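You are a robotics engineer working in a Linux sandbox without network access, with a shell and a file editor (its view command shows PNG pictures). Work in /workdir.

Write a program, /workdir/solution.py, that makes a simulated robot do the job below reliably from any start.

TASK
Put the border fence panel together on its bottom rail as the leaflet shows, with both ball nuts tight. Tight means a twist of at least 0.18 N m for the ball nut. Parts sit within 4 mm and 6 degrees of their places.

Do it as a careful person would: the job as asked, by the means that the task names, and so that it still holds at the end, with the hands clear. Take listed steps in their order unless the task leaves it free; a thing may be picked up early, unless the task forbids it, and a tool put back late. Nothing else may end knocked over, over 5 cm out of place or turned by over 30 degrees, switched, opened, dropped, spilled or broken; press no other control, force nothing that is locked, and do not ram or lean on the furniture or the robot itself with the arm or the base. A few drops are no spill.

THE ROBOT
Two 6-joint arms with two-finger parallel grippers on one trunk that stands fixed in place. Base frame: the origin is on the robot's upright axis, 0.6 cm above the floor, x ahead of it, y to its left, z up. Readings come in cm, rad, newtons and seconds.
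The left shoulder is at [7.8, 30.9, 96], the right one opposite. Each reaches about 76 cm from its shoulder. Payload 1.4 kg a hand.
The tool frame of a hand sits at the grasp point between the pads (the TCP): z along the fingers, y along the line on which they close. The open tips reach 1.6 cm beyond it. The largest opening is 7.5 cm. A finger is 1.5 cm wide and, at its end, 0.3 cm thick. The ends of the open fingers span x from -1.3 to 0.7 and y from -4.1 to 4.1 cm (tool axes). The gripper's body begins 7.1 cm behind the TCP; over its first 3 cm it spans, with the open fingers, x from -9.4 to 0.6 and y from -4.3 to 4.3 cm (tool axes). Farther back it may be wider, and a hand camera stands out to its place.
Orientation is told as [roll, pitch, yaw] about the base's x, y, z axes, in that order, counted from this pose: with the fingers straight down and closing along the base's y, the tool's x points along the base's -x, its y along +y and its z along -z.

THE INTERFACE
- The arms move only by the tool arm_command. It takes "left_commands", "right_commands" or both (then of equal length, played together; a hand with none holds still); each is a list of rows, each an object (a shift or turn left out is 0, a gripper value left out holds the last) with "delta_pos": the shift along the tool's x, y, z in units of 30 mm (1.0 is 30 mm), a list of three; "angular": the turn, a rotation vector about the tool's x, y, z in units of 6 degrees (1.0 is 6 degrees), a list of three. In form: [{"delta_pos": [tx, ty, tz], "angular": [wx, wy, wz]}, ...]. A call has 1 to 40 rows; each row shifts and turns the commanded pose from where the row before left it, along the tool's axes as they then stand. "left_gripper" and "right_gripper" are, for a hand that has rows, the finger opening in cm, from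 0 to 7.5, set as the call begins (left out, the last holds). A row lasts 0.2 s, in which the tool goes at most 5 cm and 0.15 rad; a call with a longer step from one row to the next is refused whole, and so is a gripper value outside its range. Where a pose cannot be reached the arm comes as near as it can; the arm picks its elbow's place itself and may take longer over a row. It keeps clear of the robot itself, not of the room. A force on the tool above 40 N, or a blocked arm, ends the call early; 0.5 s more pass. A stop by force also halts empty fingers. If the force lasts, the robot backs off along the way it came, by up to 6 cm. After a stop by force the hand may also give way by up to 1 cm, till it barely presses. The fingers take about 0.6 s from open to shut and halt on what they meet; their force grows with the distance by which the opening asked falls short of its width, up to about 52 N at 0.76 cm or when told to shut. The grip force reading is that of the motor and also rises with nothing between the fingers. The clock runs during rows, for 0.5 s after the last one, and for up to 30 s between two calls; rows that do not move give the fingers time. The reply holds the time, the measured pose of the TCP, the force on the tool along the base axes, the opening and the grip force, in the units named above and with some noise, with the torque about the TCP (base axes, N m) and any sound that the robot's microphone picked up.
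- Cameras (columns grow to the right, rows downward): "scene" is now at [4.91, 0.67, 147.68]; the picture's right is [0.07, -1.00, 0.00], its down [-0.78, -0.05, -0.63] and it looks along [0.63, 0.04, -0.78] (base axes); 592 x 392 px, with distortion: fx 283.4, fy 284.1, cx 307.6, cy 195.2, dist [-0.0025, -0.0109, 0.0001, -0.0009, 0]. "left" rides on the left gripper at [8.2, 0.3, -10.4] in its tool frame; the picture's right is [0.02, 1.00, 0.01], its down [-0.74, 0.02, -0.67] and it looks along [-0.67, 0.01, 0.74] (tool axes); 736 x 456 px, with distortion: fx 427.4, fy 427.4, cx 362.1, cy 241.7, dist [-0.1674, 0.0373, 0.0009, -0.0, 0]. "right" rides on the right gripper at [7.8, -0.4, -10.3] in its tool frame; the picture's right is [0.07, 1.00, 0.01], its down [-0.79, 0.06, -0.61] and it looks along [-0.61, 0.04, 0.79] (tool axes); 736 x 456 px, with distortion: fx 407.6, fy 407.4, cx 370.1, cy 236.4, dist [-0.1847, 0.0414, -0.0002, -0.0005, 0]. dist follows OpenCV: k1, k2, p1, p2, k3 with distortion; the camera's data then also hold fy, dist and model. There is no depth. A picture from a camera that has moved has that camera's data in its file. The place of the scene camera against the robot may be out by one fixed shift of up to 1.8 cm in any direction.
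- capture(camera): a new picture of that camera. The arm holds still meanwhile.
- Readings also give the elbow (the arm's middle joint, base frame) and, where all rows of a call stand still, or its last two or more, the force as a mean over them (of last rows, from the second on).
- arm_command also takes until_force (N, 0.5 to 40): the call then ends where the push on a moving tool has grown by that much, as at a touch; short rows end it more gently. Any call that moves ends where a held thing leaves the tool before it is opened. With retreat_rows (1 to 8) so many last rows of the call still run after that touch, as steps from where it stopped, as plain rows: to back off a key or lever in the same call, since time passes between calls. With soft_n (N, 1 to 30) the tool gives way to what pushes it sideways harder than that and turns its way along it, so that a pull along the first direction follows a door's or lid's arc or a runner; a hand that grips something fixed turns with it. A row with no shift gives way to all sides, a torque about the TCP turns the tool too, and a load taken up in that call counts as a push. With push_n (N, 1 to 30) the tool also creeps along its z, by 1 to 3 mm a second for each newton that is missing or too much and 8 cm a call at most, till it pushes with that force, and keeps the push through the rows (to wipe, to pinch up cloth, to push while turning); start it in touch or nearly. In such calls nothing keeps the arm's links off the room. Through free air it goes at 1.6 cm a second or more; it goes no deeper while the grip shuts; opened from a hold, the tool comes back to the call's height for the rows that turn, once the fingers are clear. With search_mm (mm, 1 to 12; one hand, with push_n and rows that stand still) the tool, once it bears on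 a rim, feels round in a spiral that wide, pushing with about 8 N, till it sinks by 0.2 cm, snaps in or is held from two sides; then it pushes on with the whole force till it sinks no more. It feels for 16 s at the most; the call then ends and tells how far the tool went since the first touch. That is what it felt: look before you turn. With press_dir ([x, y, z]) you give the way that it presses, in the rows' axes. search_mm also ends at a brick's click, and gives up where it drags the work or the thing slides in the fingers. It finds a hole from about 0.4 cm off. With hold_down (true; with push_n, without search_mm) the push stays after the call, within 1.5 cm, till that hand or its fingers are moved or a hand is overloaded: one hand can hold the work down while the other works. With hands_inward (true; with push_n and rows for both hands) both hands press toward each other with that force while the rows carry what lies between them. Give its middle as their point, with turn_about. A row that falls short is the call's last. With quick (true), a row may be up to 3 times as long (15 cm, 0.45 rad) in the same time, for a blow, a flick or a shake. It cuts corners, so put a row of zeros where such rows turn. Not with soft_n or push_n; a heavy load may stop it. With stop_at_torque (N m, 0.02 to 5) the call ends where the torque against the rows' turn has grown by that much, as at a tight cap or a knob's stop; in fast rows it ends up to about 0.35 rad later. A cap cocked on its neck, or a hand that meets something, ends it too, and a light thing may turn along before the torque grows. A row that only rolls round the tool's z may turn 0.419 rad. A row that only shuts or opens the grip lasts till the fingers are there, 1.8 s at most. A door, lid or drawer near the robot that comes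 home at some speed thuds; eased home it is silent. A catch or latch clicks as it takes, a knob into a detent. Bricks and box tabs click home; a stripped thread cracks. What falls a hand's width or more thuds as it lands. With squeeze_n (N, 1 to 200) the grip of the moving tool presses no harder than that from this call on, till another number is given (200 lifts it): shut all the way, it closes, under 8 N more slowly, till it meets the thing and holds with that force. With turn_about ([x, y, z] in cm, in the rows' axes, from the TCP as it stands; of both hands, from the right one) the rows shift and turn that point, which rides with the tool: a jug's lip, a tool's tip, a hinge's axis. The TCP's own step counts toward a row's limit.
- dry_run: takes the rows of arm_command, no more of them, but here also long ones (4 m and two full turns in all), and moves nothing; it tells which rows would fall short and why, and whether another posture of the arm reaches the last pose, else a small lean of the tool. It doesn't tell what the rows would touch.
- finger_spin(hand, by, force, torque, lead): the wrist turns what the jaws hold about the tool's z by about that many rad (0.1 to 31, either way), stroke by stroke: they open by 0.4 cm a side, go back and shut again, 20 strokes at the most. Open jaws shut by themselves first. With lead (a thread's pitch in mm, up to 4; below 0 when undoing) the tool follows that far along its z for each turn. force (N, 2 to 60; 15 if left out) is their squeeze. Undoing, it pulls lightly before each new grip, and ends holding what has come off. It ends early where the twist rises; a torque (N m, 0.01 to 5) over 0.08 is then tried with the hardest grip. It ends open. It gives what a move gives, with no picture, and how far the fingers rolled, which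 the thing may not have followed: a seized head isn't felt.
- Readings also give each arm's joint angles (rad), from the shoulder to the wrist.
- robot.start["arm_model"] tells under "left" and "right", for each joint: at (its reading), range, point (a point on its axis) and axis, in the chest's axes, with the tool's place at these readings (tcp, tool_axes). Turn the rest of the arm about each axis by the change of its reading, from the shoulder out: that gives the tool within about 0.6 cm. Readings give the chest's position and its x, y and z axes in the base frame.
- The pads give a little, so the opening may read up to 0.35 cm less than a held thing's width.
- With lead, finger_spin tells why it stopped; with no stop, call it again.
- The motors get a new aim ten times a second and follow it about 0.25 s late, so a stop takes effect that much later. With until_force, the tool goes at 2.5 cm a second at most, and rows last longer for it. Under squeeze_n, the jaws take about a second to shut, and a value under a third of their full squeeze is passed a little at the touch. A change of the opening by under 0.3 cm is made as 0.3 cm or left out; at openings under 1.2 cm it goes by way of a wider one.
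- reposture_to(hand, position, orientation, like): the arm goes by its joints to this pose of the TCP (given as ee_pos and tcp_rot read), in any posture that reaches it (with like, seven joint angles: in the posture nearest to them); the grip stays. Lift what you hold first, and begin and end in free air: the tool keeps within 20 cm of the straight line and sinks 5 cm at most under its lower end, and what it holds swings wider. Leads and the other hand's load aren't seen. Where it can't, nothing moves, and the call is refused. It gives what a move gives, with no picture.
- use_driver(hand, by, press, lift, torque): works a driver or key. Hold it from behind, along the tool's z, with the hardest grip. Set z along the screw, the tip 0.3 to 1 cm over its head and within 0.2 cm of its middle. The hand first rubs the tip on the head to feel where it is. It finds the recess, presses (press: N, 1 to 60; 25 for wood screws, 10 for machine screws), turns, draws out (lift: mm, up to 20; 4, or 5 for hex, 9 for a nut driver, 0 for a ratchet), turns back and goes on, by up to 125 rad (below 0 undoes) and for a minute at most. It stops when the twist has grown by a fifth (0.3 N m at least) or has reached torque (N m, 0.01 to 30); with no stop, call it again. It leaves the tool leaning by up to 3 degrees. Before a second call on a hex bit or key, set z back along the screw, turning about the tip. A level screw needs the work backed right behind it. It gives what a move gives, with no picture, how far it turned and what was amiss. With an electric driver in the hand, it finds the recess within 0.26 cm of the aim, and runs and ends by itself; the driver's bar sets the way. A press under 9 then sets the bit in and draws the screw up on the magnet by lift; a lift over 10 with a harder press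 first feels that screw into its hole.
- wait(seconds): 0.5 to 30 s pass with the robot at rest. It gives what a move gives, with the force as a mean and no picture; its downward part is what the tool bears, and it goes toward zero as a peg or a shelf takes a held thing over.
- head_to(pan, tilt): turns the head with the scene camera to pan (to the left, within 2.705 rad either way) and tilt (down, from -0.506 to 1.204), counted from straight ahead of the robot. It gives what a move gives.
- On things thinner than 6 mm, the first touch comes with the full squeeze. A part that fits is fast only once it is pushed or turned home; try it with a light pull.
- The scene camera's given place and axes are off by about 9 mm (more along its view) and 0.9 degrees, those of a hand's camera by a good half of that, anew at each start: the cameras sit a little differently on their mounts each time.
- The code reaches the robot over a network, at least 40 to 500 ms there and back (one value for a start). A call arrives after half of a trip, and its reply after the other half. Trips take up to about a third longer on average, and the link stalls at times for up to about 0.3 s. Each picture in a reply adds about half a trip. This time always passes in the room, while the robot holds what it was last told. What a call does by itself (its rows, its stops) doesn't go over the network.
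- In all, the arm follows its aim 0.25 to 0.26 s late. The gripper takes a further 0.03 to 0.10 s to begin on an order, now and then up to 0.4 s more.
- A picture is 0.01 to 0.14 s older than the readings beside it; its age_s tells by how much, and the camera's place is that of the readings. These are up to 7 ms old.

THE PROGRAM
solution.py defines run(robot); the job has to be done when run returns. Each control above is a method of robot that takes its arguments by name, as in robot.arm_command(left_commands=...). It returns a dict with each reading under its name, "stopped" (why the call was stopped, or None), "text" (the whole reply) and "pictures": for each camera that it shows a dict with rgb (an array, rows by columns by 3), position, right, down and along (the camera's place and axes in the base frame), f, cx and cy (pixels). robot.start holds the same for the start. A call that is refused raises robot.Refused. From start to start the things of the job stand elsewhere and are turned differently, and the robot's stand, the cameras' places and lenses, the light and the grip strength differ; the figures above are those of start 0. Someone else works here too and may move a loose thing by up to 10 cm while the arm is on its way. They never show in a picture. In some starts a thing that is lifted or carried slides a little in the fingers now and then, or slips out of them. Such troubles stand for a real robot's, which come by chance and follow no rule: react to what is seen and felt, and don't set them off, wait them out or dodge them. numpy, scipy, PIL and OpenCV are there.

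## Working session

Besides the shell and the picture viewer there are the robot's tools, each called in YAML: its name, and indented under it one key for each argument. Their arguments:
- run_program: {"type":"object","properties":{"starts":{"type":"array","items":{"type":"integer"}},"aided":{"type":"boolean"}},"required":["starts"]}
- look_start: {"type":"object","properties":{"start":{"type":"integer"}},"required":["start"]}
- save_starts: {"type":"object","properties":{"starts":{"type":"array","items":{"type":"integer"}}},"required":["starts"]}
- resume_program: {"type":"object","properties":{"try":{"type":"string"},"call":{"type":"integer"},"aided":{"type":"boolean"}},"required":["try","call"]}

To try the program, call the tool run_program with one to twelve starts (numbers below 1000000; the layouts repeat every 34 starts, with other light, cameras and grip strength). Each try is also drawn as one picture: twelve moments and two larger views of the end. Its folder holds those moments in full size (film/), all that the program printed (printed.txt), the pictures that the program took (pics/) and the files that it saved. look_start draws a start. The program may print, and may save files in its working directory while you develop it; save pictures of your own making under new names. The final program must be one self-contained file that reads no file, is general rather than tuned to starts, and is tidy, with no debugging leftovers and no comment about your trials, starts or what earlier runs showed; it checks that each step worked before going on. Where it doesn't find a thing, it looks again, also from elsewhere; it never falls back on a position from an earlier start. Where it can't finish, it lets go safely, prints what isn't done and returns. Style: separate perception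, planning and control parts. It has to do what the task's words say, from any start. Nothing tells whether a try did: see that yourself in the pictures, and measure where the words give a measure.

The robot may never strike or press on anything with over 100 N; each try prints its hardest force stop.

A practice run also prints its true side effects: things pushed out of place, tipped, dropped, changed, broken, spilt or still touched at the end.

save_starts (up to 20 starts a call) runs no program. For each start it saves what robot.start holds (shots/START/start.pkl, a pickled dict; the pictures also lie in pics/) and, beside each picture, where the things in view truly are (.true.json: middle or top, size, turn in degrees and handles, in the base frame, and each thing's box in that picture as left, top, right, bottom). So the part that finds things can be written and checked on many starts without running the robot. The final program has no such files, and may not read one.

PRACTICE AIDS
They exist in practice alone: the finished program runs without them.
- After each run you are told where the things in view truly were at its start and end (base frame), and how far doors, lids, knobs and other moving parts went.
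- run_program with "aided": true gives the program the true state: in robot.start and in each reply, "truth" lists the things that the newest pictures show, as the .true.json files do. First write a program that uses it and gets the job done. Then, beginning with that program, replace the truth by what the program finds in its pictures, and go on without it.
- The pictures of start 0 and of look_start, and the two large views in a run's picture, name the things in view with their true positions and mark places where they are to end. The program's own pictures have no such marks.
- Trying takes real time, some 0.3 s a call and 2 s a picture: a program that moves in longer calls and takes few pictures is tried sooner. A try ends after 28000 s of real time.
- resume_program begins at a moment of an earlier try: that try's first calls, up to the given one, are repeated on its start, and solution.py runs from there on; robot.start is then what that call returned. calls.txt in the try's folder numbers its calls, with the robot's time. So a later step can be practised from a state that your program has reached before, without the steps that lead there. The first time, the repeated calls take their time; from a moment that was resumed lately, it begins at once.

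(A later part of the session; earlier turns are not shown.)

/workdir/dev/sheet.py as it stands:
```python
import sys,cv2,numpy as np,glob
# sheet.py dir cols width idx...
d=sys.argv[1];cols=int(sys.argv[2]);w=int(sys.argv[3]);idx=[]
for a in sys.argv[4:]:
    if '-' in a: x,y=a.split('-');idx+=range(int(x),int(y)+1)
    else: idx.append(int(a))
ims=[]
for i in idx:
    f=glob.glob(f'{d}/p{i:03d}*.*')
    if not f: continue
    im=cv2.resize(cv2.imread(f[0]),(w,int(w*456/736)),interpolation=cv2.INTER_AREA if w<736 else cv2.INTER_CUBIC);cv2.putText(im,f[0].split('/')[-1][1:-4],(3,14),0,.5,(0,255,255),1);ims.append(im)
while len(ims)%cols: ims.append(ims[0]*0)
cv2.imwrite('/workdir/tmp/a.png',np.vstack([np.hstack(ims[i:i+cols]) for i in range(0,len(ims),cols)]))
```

run_program:
  starts: [13,1,2,4,17,19]

```text
start 13: the program ran to its end; ended at 187 s after 57 calls; force stops 0; side effects: none; picture: runs/022_start13/film.png
truly, at the start (base frame, cm): bottom rail middle [39.5, -2.0, 75.5], turned -86.0 degrees; picket shoe middle [27.3, 22.5, 75.5], turned 35.0 degrees; plain picket middle [48.3, 42.9, 84.8], turned 7.0 degrees; bud finial middle [25.8, -36.6, 77.6], turned 119.0 degrees; picket shoe middle [46.9, 20.1, 75.5], turned 177.0 degrees; twisted picket middle [48.5, 36.8, 85.9], turned 177.0 degrees; bud finial middle [29.6, -16.5, 76.8], turned -19.0 degrees; picket shoe middle [21.6, 38.6, 74.5], turned 128.0 degrees; twisted picket middle [48.7, 30.7, 85.9], turned -173.0 degrees; bud finial middle [38.8, -34.5, 77.6], turned -23.0 degrees; picket shoe middle [22.9, 47.8, 75.0], turned 146.0 degrees; plain picket middle [48.9, 24.6, 84.8], turned 92.0 degrees; bud finial middle [44.8, -40.6, 77.6], turned 54.0 degrees; end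 post middle [38.4, 37.6, 84.0], turned 94.0 degrees; end post middle [38.7, 29.2, 84.0], turned 92.0 degrees; punched top rail middle [41.1, -26.0, 76.1], turned -177.0 degrees
truly, at the end (base frame, cm): bottom rail middle [39.5, -2.0, 75.5], turned -86.0 degrees; picket shoe middle [27.3, 22.5, 75.5], turned 35.0 degrees; plain picket middle [48.3, 42.9, 84.8], turned 7.0 degrees; bud finial middle [25.8, -36.6, 77.6], turned 119.0 degrees; picket shoe middle [46.9, 20.1, 75.5], turned 177.0 degrees; twisted picket middle [48.5, 36.8, 85.9], turned 177.0 degrees; bud finial middle [29.6, -16.5, 76.8], turned -19.0 degrees; picket shoe middle [21.6, 38.6, 74.5], turned 128.0 degrees; twisted picket middle [48.7, 30.7, 85.9], turned -173.0 degrees; bud finial middle [38.8, -34.5, 77.6], turned -23.0 degrees; picket shoe middle [22.9, 47.8, 75.0], turned 146.0 degrees; plain picket middle [48.9, 24.6, 84.8], turned 92.0 degrees; bud finial middle [44.8, -40.6, 77.6], turned 54.0 degrees; end post middle [38.4, 37.6, 84.0], turned 94.0 degrees; end post middle [38.7, 29.2, 84.0], turned 92.0 degrees; punched top rail middle [41.1, -26.0, 76.1], turned -177.0 degrees

start 1: the program ran to its end; ended at 197 s after 57 calls; force stops 0; side effects: none; picture: runs/022_start1/film.png
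truly, at the start (base frame, cm): bottom rail middle [42.4, 3.9, 75.0], turned -80.0 degrees; picket shoe middle [25.8, 14.3, 74.0], turned 51.0 degrees; plain picket middle [46.4, 45.6, 84.1], turned 99.0 degrees; bud finial middle [53.9, 0.9, 76.2], turned 62.0 degrees; picket shoe middle [23.6, 39.6, 74.9], turned -85.0 degrees; twisted picket middle [47.0, 39.7, 85.2], turned 91.0 degrees; bud finial middle [40.5, -44.7, 77.2], turned 83.0 degrees; picket shoe middle [41.5, 39.5, 74.9], turned -179.0 degrees; twisted picket middle [50.3, 32.1, 85.2], turned 112.0 degrees; bud finial middle [41.9, -29.9, 77.2], turned -93.0 degrees; picket shoe middle [30.8, 7.1, 74.0], turned -81.0 degrees; plain picket middle [48.2, 27.7, 84.1], turned 96.0 degrees; bud finial middle [28.6, -43.9, 76.2], turned 76.0 degrees; end post middle [37.1, 39.8, 83.4], turned -81.0 degrees; end post middle [37.9, 31.6, 83.4], turned 96.0 degrees; punched top rail middle [45.1, -23.6, 75.4], turned -166.0 degrees
truly, at the end (base frame, cm): bottom rail middle [42.4, 3.9, 75.0], turned -80.0 degrees; picket shoe middle [25.8, 14.3, 74.0], turned 51.0 degrees; plain picket middle [46.4, 45.6, 84.1], turned 99.0 degrees; bud finial middle [53.9, 0.9, 76.2], turned 62.0 degrees; picket shoe middle [23.6, 39.6, 74.9], turned -85.0 degrees; twisted picket middle [47.0, 39.7, 85.2], turned 91.0 degrees; bud finial middle [40.5, -44.7, 77.2], turned 83.0 degrees; picket shoe middle [41.5, 39.5, 74.9], turned -179.0 degrees; twisted picket middle [50.3, 32.1, 85.2], turned 112.0 degrees; bud finial middle [41.9, -29.9, 77.2], turned -93.0 degrees; picket shoe middle [30.8, 7.1, 74.0], turned -81.0 degrees; plain picket middle [48.2, 27.7, 84.1], turned 96.0 degrees; bud finial middle [28.6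, -43.9, 76.2], turned 76.0 degrees; end post middle [37.1, 39.8, 83.4], turned -81.0 degrees; end post middle [37.9, 31.6, 83.4], turned 96.0 degrees; punched top rail middle [45.1, -23.6, 75.4], turned -166.0 degrees

start 2: the program ran to its end; ended at 216 s after 60 calls; force stops 0; side effects: none; picture: runs/022_start2/film.png
truly, at the start (base frame, cm): bottom rail middle [48.8, -15.4, 75.7], turned -120.0 degrees; picket shoe middle [59.1, 28.2, 75.6], turned -39.0 degrees; plain picket middle [78.9, 14.8, 84.7], turned 61.0 degrees; bud finial middle [47.3, -37.9, 77.7], turned 44.0 degrees; picket shoe middle [51.9, 21.2, 74.7], turned 94.0 degrees; twisted picket middle [76.0, 9.6, 85.7], turned 147.0 degrees; bud finial middle [39.2, -57.0, 77.7], turned 110.0 degrees; picket shoe middle [72.0, -11.7, 74.7], turned 138.0 degrees; twisted picket middle [73.2, 4.4, 85.7], turned 156.0 degrees; bud finial middle [33.3, -42.5, 77.7], turned -128.0 degrees; picket shoe middle [71.9, 23.3, 75.6], turned 146.0 degrees; plain picket middle [70.3, -0.8, 84.7], turned -33.0 degrees; bud finial middle [38.9, -2.2, 76.9], turned -110.0 degrees; end post middle [68.1, 15.3, 83.9], turned -121.0 degrees; end post middle [64.1, 8.1, 83.9], turned 61.0 degrees; punched top rail middle [37.1, -35.3, 76.2], turned -33.0 degrees
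truly, at the end (base frame, cm): bottom rail middle [48.8, -15.4, 75.7], turned -120.0 degrees; picket shoe middle [59.1, 28.2, 75.6], turned -39.0 degrees; plain picket middle [78.9, 14.8, 84.7], turned 61.0 degrees; bud finial middle [47.3, -37.9, 77.7], turned 44.0 degrees; picket shoe middle [51.9, 21.2, 74.7], turned 94.0 degrees; twisted picket middle [76.0, 9.6, 85.7], turned 147.0 degrees; bud finial middle [39.2, -57.0, 77.7], turned 110.0 degrees; picket shoe middle [72.0, -11.7, 74.7], turned 138.0 degrees; twisted picket middle [73.2, 4.4, 85.7], turned 156.0 degrees; bud finial middle [33.3, -42.5, 77.7], turned -128.0 degrees; picket shoe middle [71.9, 23.3, 75.6], turned 146.0 degrees; plain picket middle [70.3, -0.8, 84.7], turned -33.0 degrees; bud finial middle [38.9, -2.2, 76.9], turned -110.0 degrees; end post middle [68.1, 15.3, 83.9], turned -121.0 degrees; end post middle [64.1, 8.1, 83.9], turned 61.0 degrees; punched top rail middle [37.1, -35.3, 76.2], turned -33.0 degrees

start 4: the program ran to its end; ended at 271 s after 87 calls; force stops 0; side effects: none; picture: runs/022_start4/film.png
truly, at the start (base frame, cm): bottom rail middle [40.2, 8.6, 75.3], turned -66.0 degrees; picket shoe middle [24.8, 23.6, 74.4], turned -32.0 degrees; plain picket middle [40.4, 48.6, 83.7], turned 92.0 degrees; bud finial middle [41.0, -41.2, 76.5], turned 43.0 degrees; picket shoe middle [47.9, 46.7, 74.4], turned 67.0 degrees; twisted picket middle [43.4, 41.6, 84.6], turned 11.0 degrees; bud finial middle [26.0, -29.4, 77.3], turned 123.0 degrees; picket shoe middle [25.1, 11.9, 74.4], turned -68.0 degrees; twisted picket middle [41.8, 37.8, 84.6], turned 2.0 degrees; bud finial middle [37.3, -26.7, 77.3], turned 33.0 degrees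; picket shoe middle [25.1, 50.0, 75.3], turned -109.0 degrees; plain picket middle [42.4, 32.3, 83.7], turned 97.0 degrees; bud finial middle [66.6, -33.0, 76.5], turned 91.0 degrees; end post middle [32.1, 43.2, 83.0], turned 98.0 degrees; end post middle [33.0, 35.7, 83.0], turned -175.0 degrees; punched top rail middle [38.6, -15.9, 76.0], turned 0.0 degrees
truly, at the end (base frame, cm): bottom rail middle [34.4, 7.3, 75.3], turned -68.0 degrees; picket shoe middle [24.8, 23.6, 74.4], turned -32.0 degrees; plain picket middle [40.4, 48.6, 83.7], turned 92.0 degrees; bud finial middle [41.0, -41.2, 76.5], turned 43.0 degrees; bud finial middle [26.0, -29.4, 77.3], turned 123.0 degrees; picket shoe middle [25.1, 11.9, 74.4], turned -68.0 degrees; bud finial middle [37.3, -26.7, 77.3], turned 33.0 degrees; picket shoe middle [25.1, 50.0, 75.3], turned -109.0 degrees; bud finial middle [66.6, -33.0, 76.5], turned 91.0 degrees; end post middle [32.1, 43.2, 83.0], turned 98.0 degrees; punched top rail middle [38.6, -15.9, 76.0], turned 0.0 degrees; ball nut middle [61.3, -27.4, 75.0], turned -148.0 degrees; ball nut middle [41.8, -47.9, 75.0], turned -146.0 degrees; border fence finishing board middle [38.6, -24.7, 74.6], turned -90.0 degrees; border fence leaflet middle [70.3, 11.8, 86.1], turned -89.0 degrees; buffing cloth middle [58.0, -54.3, 74.8], its own corners [[71.4, -41.0, 73.7], [44.7, -45.0, 73.7], [43.9, -66.6, 73.7], [73.1, -63.1, 73.7]], 53% lying open

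start 17: the program ran to its end; ended at 214 s after 84 calls; force stops 0; side effects: none; picture: runs/022_start17/film.png
truly, at the start (base frame, cm): bottom rail middle [40.8, 29.5, 75.7], turned -75.0 degrees; picket shoe middle [26.9, 76.1, 74.8], turned 8.0 degrees; plain picket middle [37.9, 67.5, 84.1], turned -164.0 degrees; bud finial middle [22.7, 26.9, 76.9], turned 7.0 degrees; picket shoe middle [27.3, 66.2, 75.7], turned 114.0 degrees; twisted picket middle [39.1, 62.1, 85.1], turned 13.0 degrees; bud finial middle [50.9, 11.8, 76.9], turned -71.0 degrees; picket shoe middle [35.8, 59.7, 75.7], turned -57.0 degrees; twisted picket middle [40.2, 56.7, 85.1], turned -72.0 degrees; bud finial middle [40.8, -8.7, 77.7], turned -11.0 degrees; picket shoe middle [32.2, 67.3, 75.7], turned -11.0 degrees; plain picket middle [41.4, 51.3, 84.1], turned -74.0 degrees; bud finial middle [55.4, -14.0, 77.7], turned 156.0 degrees; end post middle [30.0, 61.3, 83.4], turned 102.0 degrees; end post middle [31.6, 53.8, 83.4], turned 102.0 degrees; punched top rail middle [42.4, -2.3, 76.1], turned 164.0 degrees
truly, at the end (base frame, cm): bottom rail middle [40.8, 29.5, 75.7], turned -75.0 degrees; picket shoe middle [26.9, 76.1, 74.8], turned 8.0 degrees; plain picket middle [37.9, 67.5, 84.1], turned -164.0 degrees; bud finial middle [22.7, 26.9, 76.9], turned 7.0 degrees; picket shoe middle [27.3, 66.2, 75.7], turned 114.0 degrees; twisted picket middle [39.1, 62.1, 85.1], turned 13.0 degrees; bud finial middle [50.9, 11.8, 76.9], turned -71.0 degrees; twisted picket middle [40.2, 56.7, 85.1], turned -72.0 degrees; bud finial middle [40.8, -8.7, 77.7], turned -11.0 degrees; plain picket middle [41.4, 51.3, 84.1], turned -74.0 degrees; bud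 finial middle [55.4, -14.0, 77.7], turned 156.0 degrees; end post middle [30.0, 61.3, 83.4], turned 102.0 degrees; end post middle [31.6, 53.8, 83.4], turned 102.0 degrees; punched top rail middle [42.4, -2.3, 76.1], turned 164.0 degrees; ball nut middle [29.6, -23.1, 76.1], turned 165.0 degrees; ball nut middle [50.6, -20.9, 76.3], turned -121.0 degrees

start 19: the program ran to its end; ended at 137 s after 51 calls; force stops 0; side effects: none; picture: runs/022_start19/film.png
truly, at the start (base frame, cm): bottom rail middle [48.5, 18.1, 75.3], turned -74.0 degrees; picket shoe middle [20.7, 53.2, 75.2], turned 18.0 degrees; plain picket middle [41.2, 60.8, 84.6], turned 109.0 degrees; bud finial middle [74.6, -21.6, 76.6], turned -77.0 degrees; picket shoe middle [47.6, 55.3, 75.2], turned -110.0 degrees; twisted picket middle [43.2, 55.0, 85.7], turned 14.0 degrees; bud finial middle [57.5, -24.5, 77.5], turned 40.0 degrees; picket shoe middle [50.5, 69.3, 74.3], turned 102.0 degrees; twisted picket middle [45.2, 49.2, 85.7], turned -66.0 degrees; bud finial middle [46.8, -13.5, 77.5], turned 87.0 degrees; picket shoe middle [21.6, 44.1, 75.2], turned 104.0 degrees; plain picket middle [47.2, 43.4, 84.6], turned 109.0 degrees; bud finial middle [32.5, -18.9, 76.6], turned -73.0 degrees; end post middle [33.3, 52.8, 83.9], turned -74.0 degrees; end post middle [36.1, 44.8, 83.9], turned 109.0 degrees; punched top rail middle [47.4, -7.4, 75.7], turned -178.0 degrees
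truly, at the end (base frame, cm): bottom rail middle [48.5, 18.1, 75.3], turned -74.0 degrees; picket shoe middle [20.7, 53.2, 75.2], turned 18.0 degrees; plain picket middle [41.2, 60.8, 84.6], turned 109.0 degrees; bud finial middle [74.6, -21.6, 76.6], turned -77.0 degrees; picket shoe middle [47.6, 55.3, 75.2], turned -110.0 degrees; twisted picket middle [43.2, 55.0, 85.7], turned 14.0 degrees; bud finial middle [57.5, -24.5, 77.5], turned 40.0 degrees; picket shoe middle [50.5, 69.3, 74.3], turned 102.0 degrees; twisted picket middle [45.2, 49.2, 85.7], turned -66.0 degrees; bud finial middle [46.8, -13.5, 77.5], turned 87.0 degrees; picket shoe middle [21.6, 44.1, 75.2], turned 104.0 degrees; plain picket middle [47.2, 43.4, 84.6], turned 109.0 degrees; bud finial middle [32.5, -18.9, 76.6], turned -73.0 degrees; end post middle [33.3, 52.8, 83.9], turned -74.0 degrees; end post middle [36.1, 44.8, 83.9], turned 109.0 degrees; punched top rail middle [47.4, -7.4, 75.7], turned -178.0 degrees
```

```bash
cd /workdir; grep -h -A1 CHECKPOINT runs/022_*/log.txt | cut -c1-400; cat runs/022_start4/log.txt | cut -c1-170
```

```text
[57 197] CHECKPOINT prepared real 294s
[57 197] AUDIT k 1.038/1.034 worst 0.5; +nut[54. -6.] 80; +nut[ 32. -14.] 79
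--
[57 186] CHECKPOINT prepared real 266s
[57 186] AUDIT k 1.059/1.050 worst 0.6; picket shoe lean 15/24 dyaw -1; +nut[ 37. -45.] 79; +nut[ 20. -26.] 79
--
[84 214] CHECKPOINT prepared real 303s
[84 214] AUDIT k 0.952/0.950 worst 0.7; MISS twisted picket [39. 62.]; picket shoe lean 179/0 dyaw 1; +nut[ 52. -20.] 79; +nut[ 31. -23.] 12
--
[51 137] CHECKPOINT prepared real 195s
[51 137] AUDIT k 1.052/1.056 worst 0.7; picket shoe lean 172/0 dyaw -1; +nut[34. -4.] 79; +nut[ 44. -30.] 79
--
[60 216] CHECKPOINT prepared real 331s
[60 216] AUDIT k 1.027/1.019 worst 0.6; +nut[ 40. -46.] 79; +nut[ 21. -58.] 80
--
[87 271] CHECKPOINT prepared real 363s
[87 271] AUDIT k 0.947/0.944 worst 0.5; MISS bud finial [ 41. -41.]; MISS bud finial [ 26. -29.]; MISS bud finial [ 37. -27.]; MISS bud finial [ 67. -33.]; MISS punched top rail [ 39. -16.]; +finial[ 36. -25.] 0; +rail[ 37. -14.] 0; +finial[ 65. -31.] 0; +finial[ 40. -40.] 0; +nut[ 41. -47.] 79; +nut[ 60. -26.] 79; +finial?[ 25. -28.] 1
[4 12] pic 0 scene bo:0.94/5 !le:0.88/6 ba:0.69/3 !bo:0.86/12 !po:0.88/1 !po:0.82/1 !pl:0.95/1 !tw:0.87/2 !pl:0.84/1 !tw:0.90/3 pu:0.85/7 !fi:0.88/0 !fi:0.88/0 !fi:0.84/1
[6 19] pic 1 left hand:0.80/10
[9 29] pic 2 left bo:0.93/11 hand:0.95/3 ba:0.73/5 sh:0.90/1 sh:0.89/0
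[12 36] pic 3 left bo:0.99/4 hand:0.92/3 ba:0.87/6 sh:0.95/12 sh:0.97/11
[15 44] pic 4 left !bo:0.55/37 hand:0.91/2 pu:0.92/1 sh:0.80/0 fi:0.95/1
[18 56] pic 5 right hand:0.82/6
[21 64] pic 6 right !bo:0.30/26 hand:0.94/8 pu:0.83/13 fi:0.95/1
[24 73] pic 7 right !bo:0.06/4 hand:0.94/4
[27 86] pic 8 right !bo:0.07/4 hand:0.94/2 !ba:0.08/2 !pu:0.30/4
[30 98] pic 9 left !bo:0.30/5 !ba:0.61/9 po:0.92/5 po:0.90/8 pl:0.91/1 pl:0.82/6 tw:0.72/1 sh:1.00/4 sh:0.91/0
[33 106] pic 10 right !bo:0.07/1 fi:0.87/7 pu:0.98/6
[36 132] pic 11 right fi:0.98/0 fi:0.95/0 nu:0.84/1
[39 145] pic 12 left ba:0.72/6 po:0.96/4 po:0.97/2 pl:0.96/7 tw:0.86/1 sh:0.89/3 pl:0.85/2 tw:0.81/3 sh:1.00/3
[42 154] pic 13 left !bo:0.49/13 ba:0.89/6 po:0.85/6 !po:0.68/1 pl:0.94/4 sh:0.84/6 sh:0.85/3
[45 162] pic 14 right !bo:0.18/4 pu:0.87/5
[48 170] pic 15 right !bo:0.02/1 pu:0.91/3 fi:0.96/5 nu:0.99/1
[51 189] pic 16 right fi:0.99/3 fi:0.98/1 nu:1.00/2 nu:0.98/1
[54 199] pic 17 left ba:0.77/14 po:0.91/11 pl:0.93/15 tw:0.85/5 pl:0.93/19 tw:0.74/9
[57 205] pic 18 right pu:0.83/4 fi:0.99/4 nu:1.00/0
[60 210] pic 19 left !bo:0.13/6 !sh:0.70/7 po:0.96/2 pl:0.81/4 tw:0.84/2
[63 217] pic 20 left !bo:0.27/24 pu:0.72/5
[66 224] pic 21 left !bo:0.29/4 !ba:0.62/2 sh:0.85/4
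[69 229] pic 22 left !bo:0.17/4 pu:0.82/6 fi:0.97/4 nu:0.88/5
[72 238] pic 23 right fi:0.90/5 pu:0.97/3 fi:0.98/1 fi:0.83/10 nu:1.00/3
[75 248] pic 24 right fi:0.91/4 fi:0.95/1 fi:0.98/3 nu:0.99/1 nu:1.00/0 fi:0.94/17
[78 255] pic 25 right !bo:0.02/0 fi:0.98/2 pu:0.94/0 fi:0.81/6
[81 259] pic 26 right !bo:0.03/1 fi:0.98/3 pu:0.93/3 fi:0.91/21
[84 265] pic 27 right !bo:0.19/11 !sh:0.28/7 pu:0.98/2 fi:0.88/2 fi:0.83/17
[87 271] pic 28 right pu:0.94/12 fi:0.95/0 fi:0.87/11
[87 271] CHECKPOINT prepared real 363s
[87 271] AUDIT k 0.947/0.944 worst 0.5; MISS bud finial [ 41. -41.]; MISS bud finial [ 26. -29.]; MISS bud finial [ 37. -27.]; MISS bud finial [ 67. -33.]; MISS punched t
```

```bash
cd /workdir; cat runs/022_start17/log.txt | cut -c1-200 | sed -n '1p;10,29p'; cd dev; python3 sheet.py ../runs/022_start17 3 620 0 9 10 11 12 13 16 20 24
```

```text
[4 13] pic 0 scene bo:0.96/3 !le:0.80/2 ba:0.80/7 !bo:0.73/0 !po:0.79/0 !po:0.75/0 !tw:0.90/1 !pl:0.82/0 !pl:0.72/0 !tw:0.78/0 pu:0.86/1 !fi:0.93/0 !fi:0.90/0 !fi:0.88/0 !fi:0.86/0 !nu:0.97/0 !nu:0.95
[30 81] pic 9 right bo:1.00/0 pu:0.97/16 fi:1.00/1 fi:0.97/0 fi:0.97/2 nu:0.99/1
[33 89] pic 10 right fi:0.85/2 nu:0.90/1 nu:0.84/2
[36 96] pic 11 right bo:1.00/1 pu:0.96/19 fi:0.94/6 fi:0.98/1 fi:0.93/2
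[39 103] pic 12 left bo:0.96/6 ba:0.79/17 pl:0.93/1 fi:0.91/10 po:0.91/8
[42 110] pic 13 right pu:0.97/3 fi:0.98/1 nu:0.97/2 nu:0.76/1
[45 118] pic 14 left bo:0.85/14 ba:0.76/9 pl:0.90/21 po:0.81/3 po:0.90/5 tw:0.85/3 sh:0.99/24 sh:0.92/13 pl:0.92/3
[48 124] pic 15 left bo:0.95/7 ba:0.85/6 po:0.93/7 po:0.91/3 tw:0.95/2 !sh:0.65/3 sh:0.90/5 pl:0.89/3 sh:0.90/11
[51 130] pic 16 left bo:0.98/1 ba:0.74/6 fi:0.93/5 sh:0.91/2 po:0.92/1 po:0.93/0 tw:0.90/2 sh:0.98/17 sh:0.89/29 pl:0.87/2 sh:0.88/11
[54 139] pic 17 left bo:0.95/14 fi:0.97/1
[57 144] pic 18 left bo:0.89/3 pu:0.98/6 fi:0.93/5 fi:0.87/7
[60 152] pic 19 left 
[63 158] pic 20 left bo:0.94/5 fi:0.96/4
[66 167] pic 21 left 
[69 172] pic 22 left bo:0.98/13 ba:0.87/8
[72 179] pic 23 left !ba:0.53/7 tw:0.83/25 !sh:0.64/12 !sh:0.23/4 pl:0.90/1
[75 191] pic 24 left bo:0.92/1 fi:0.95/0
[78 198] pic 25 left pu:0.99/19 fi:0.97/4 nu:0.88/4
[81 206] pic 26 left bo:0.84/3 fi:0.90/12
[84 214] pic 27 left bo:1.00/1 fi:0.85/2
[84 214] CHECKPOINT prepared real 303s
```

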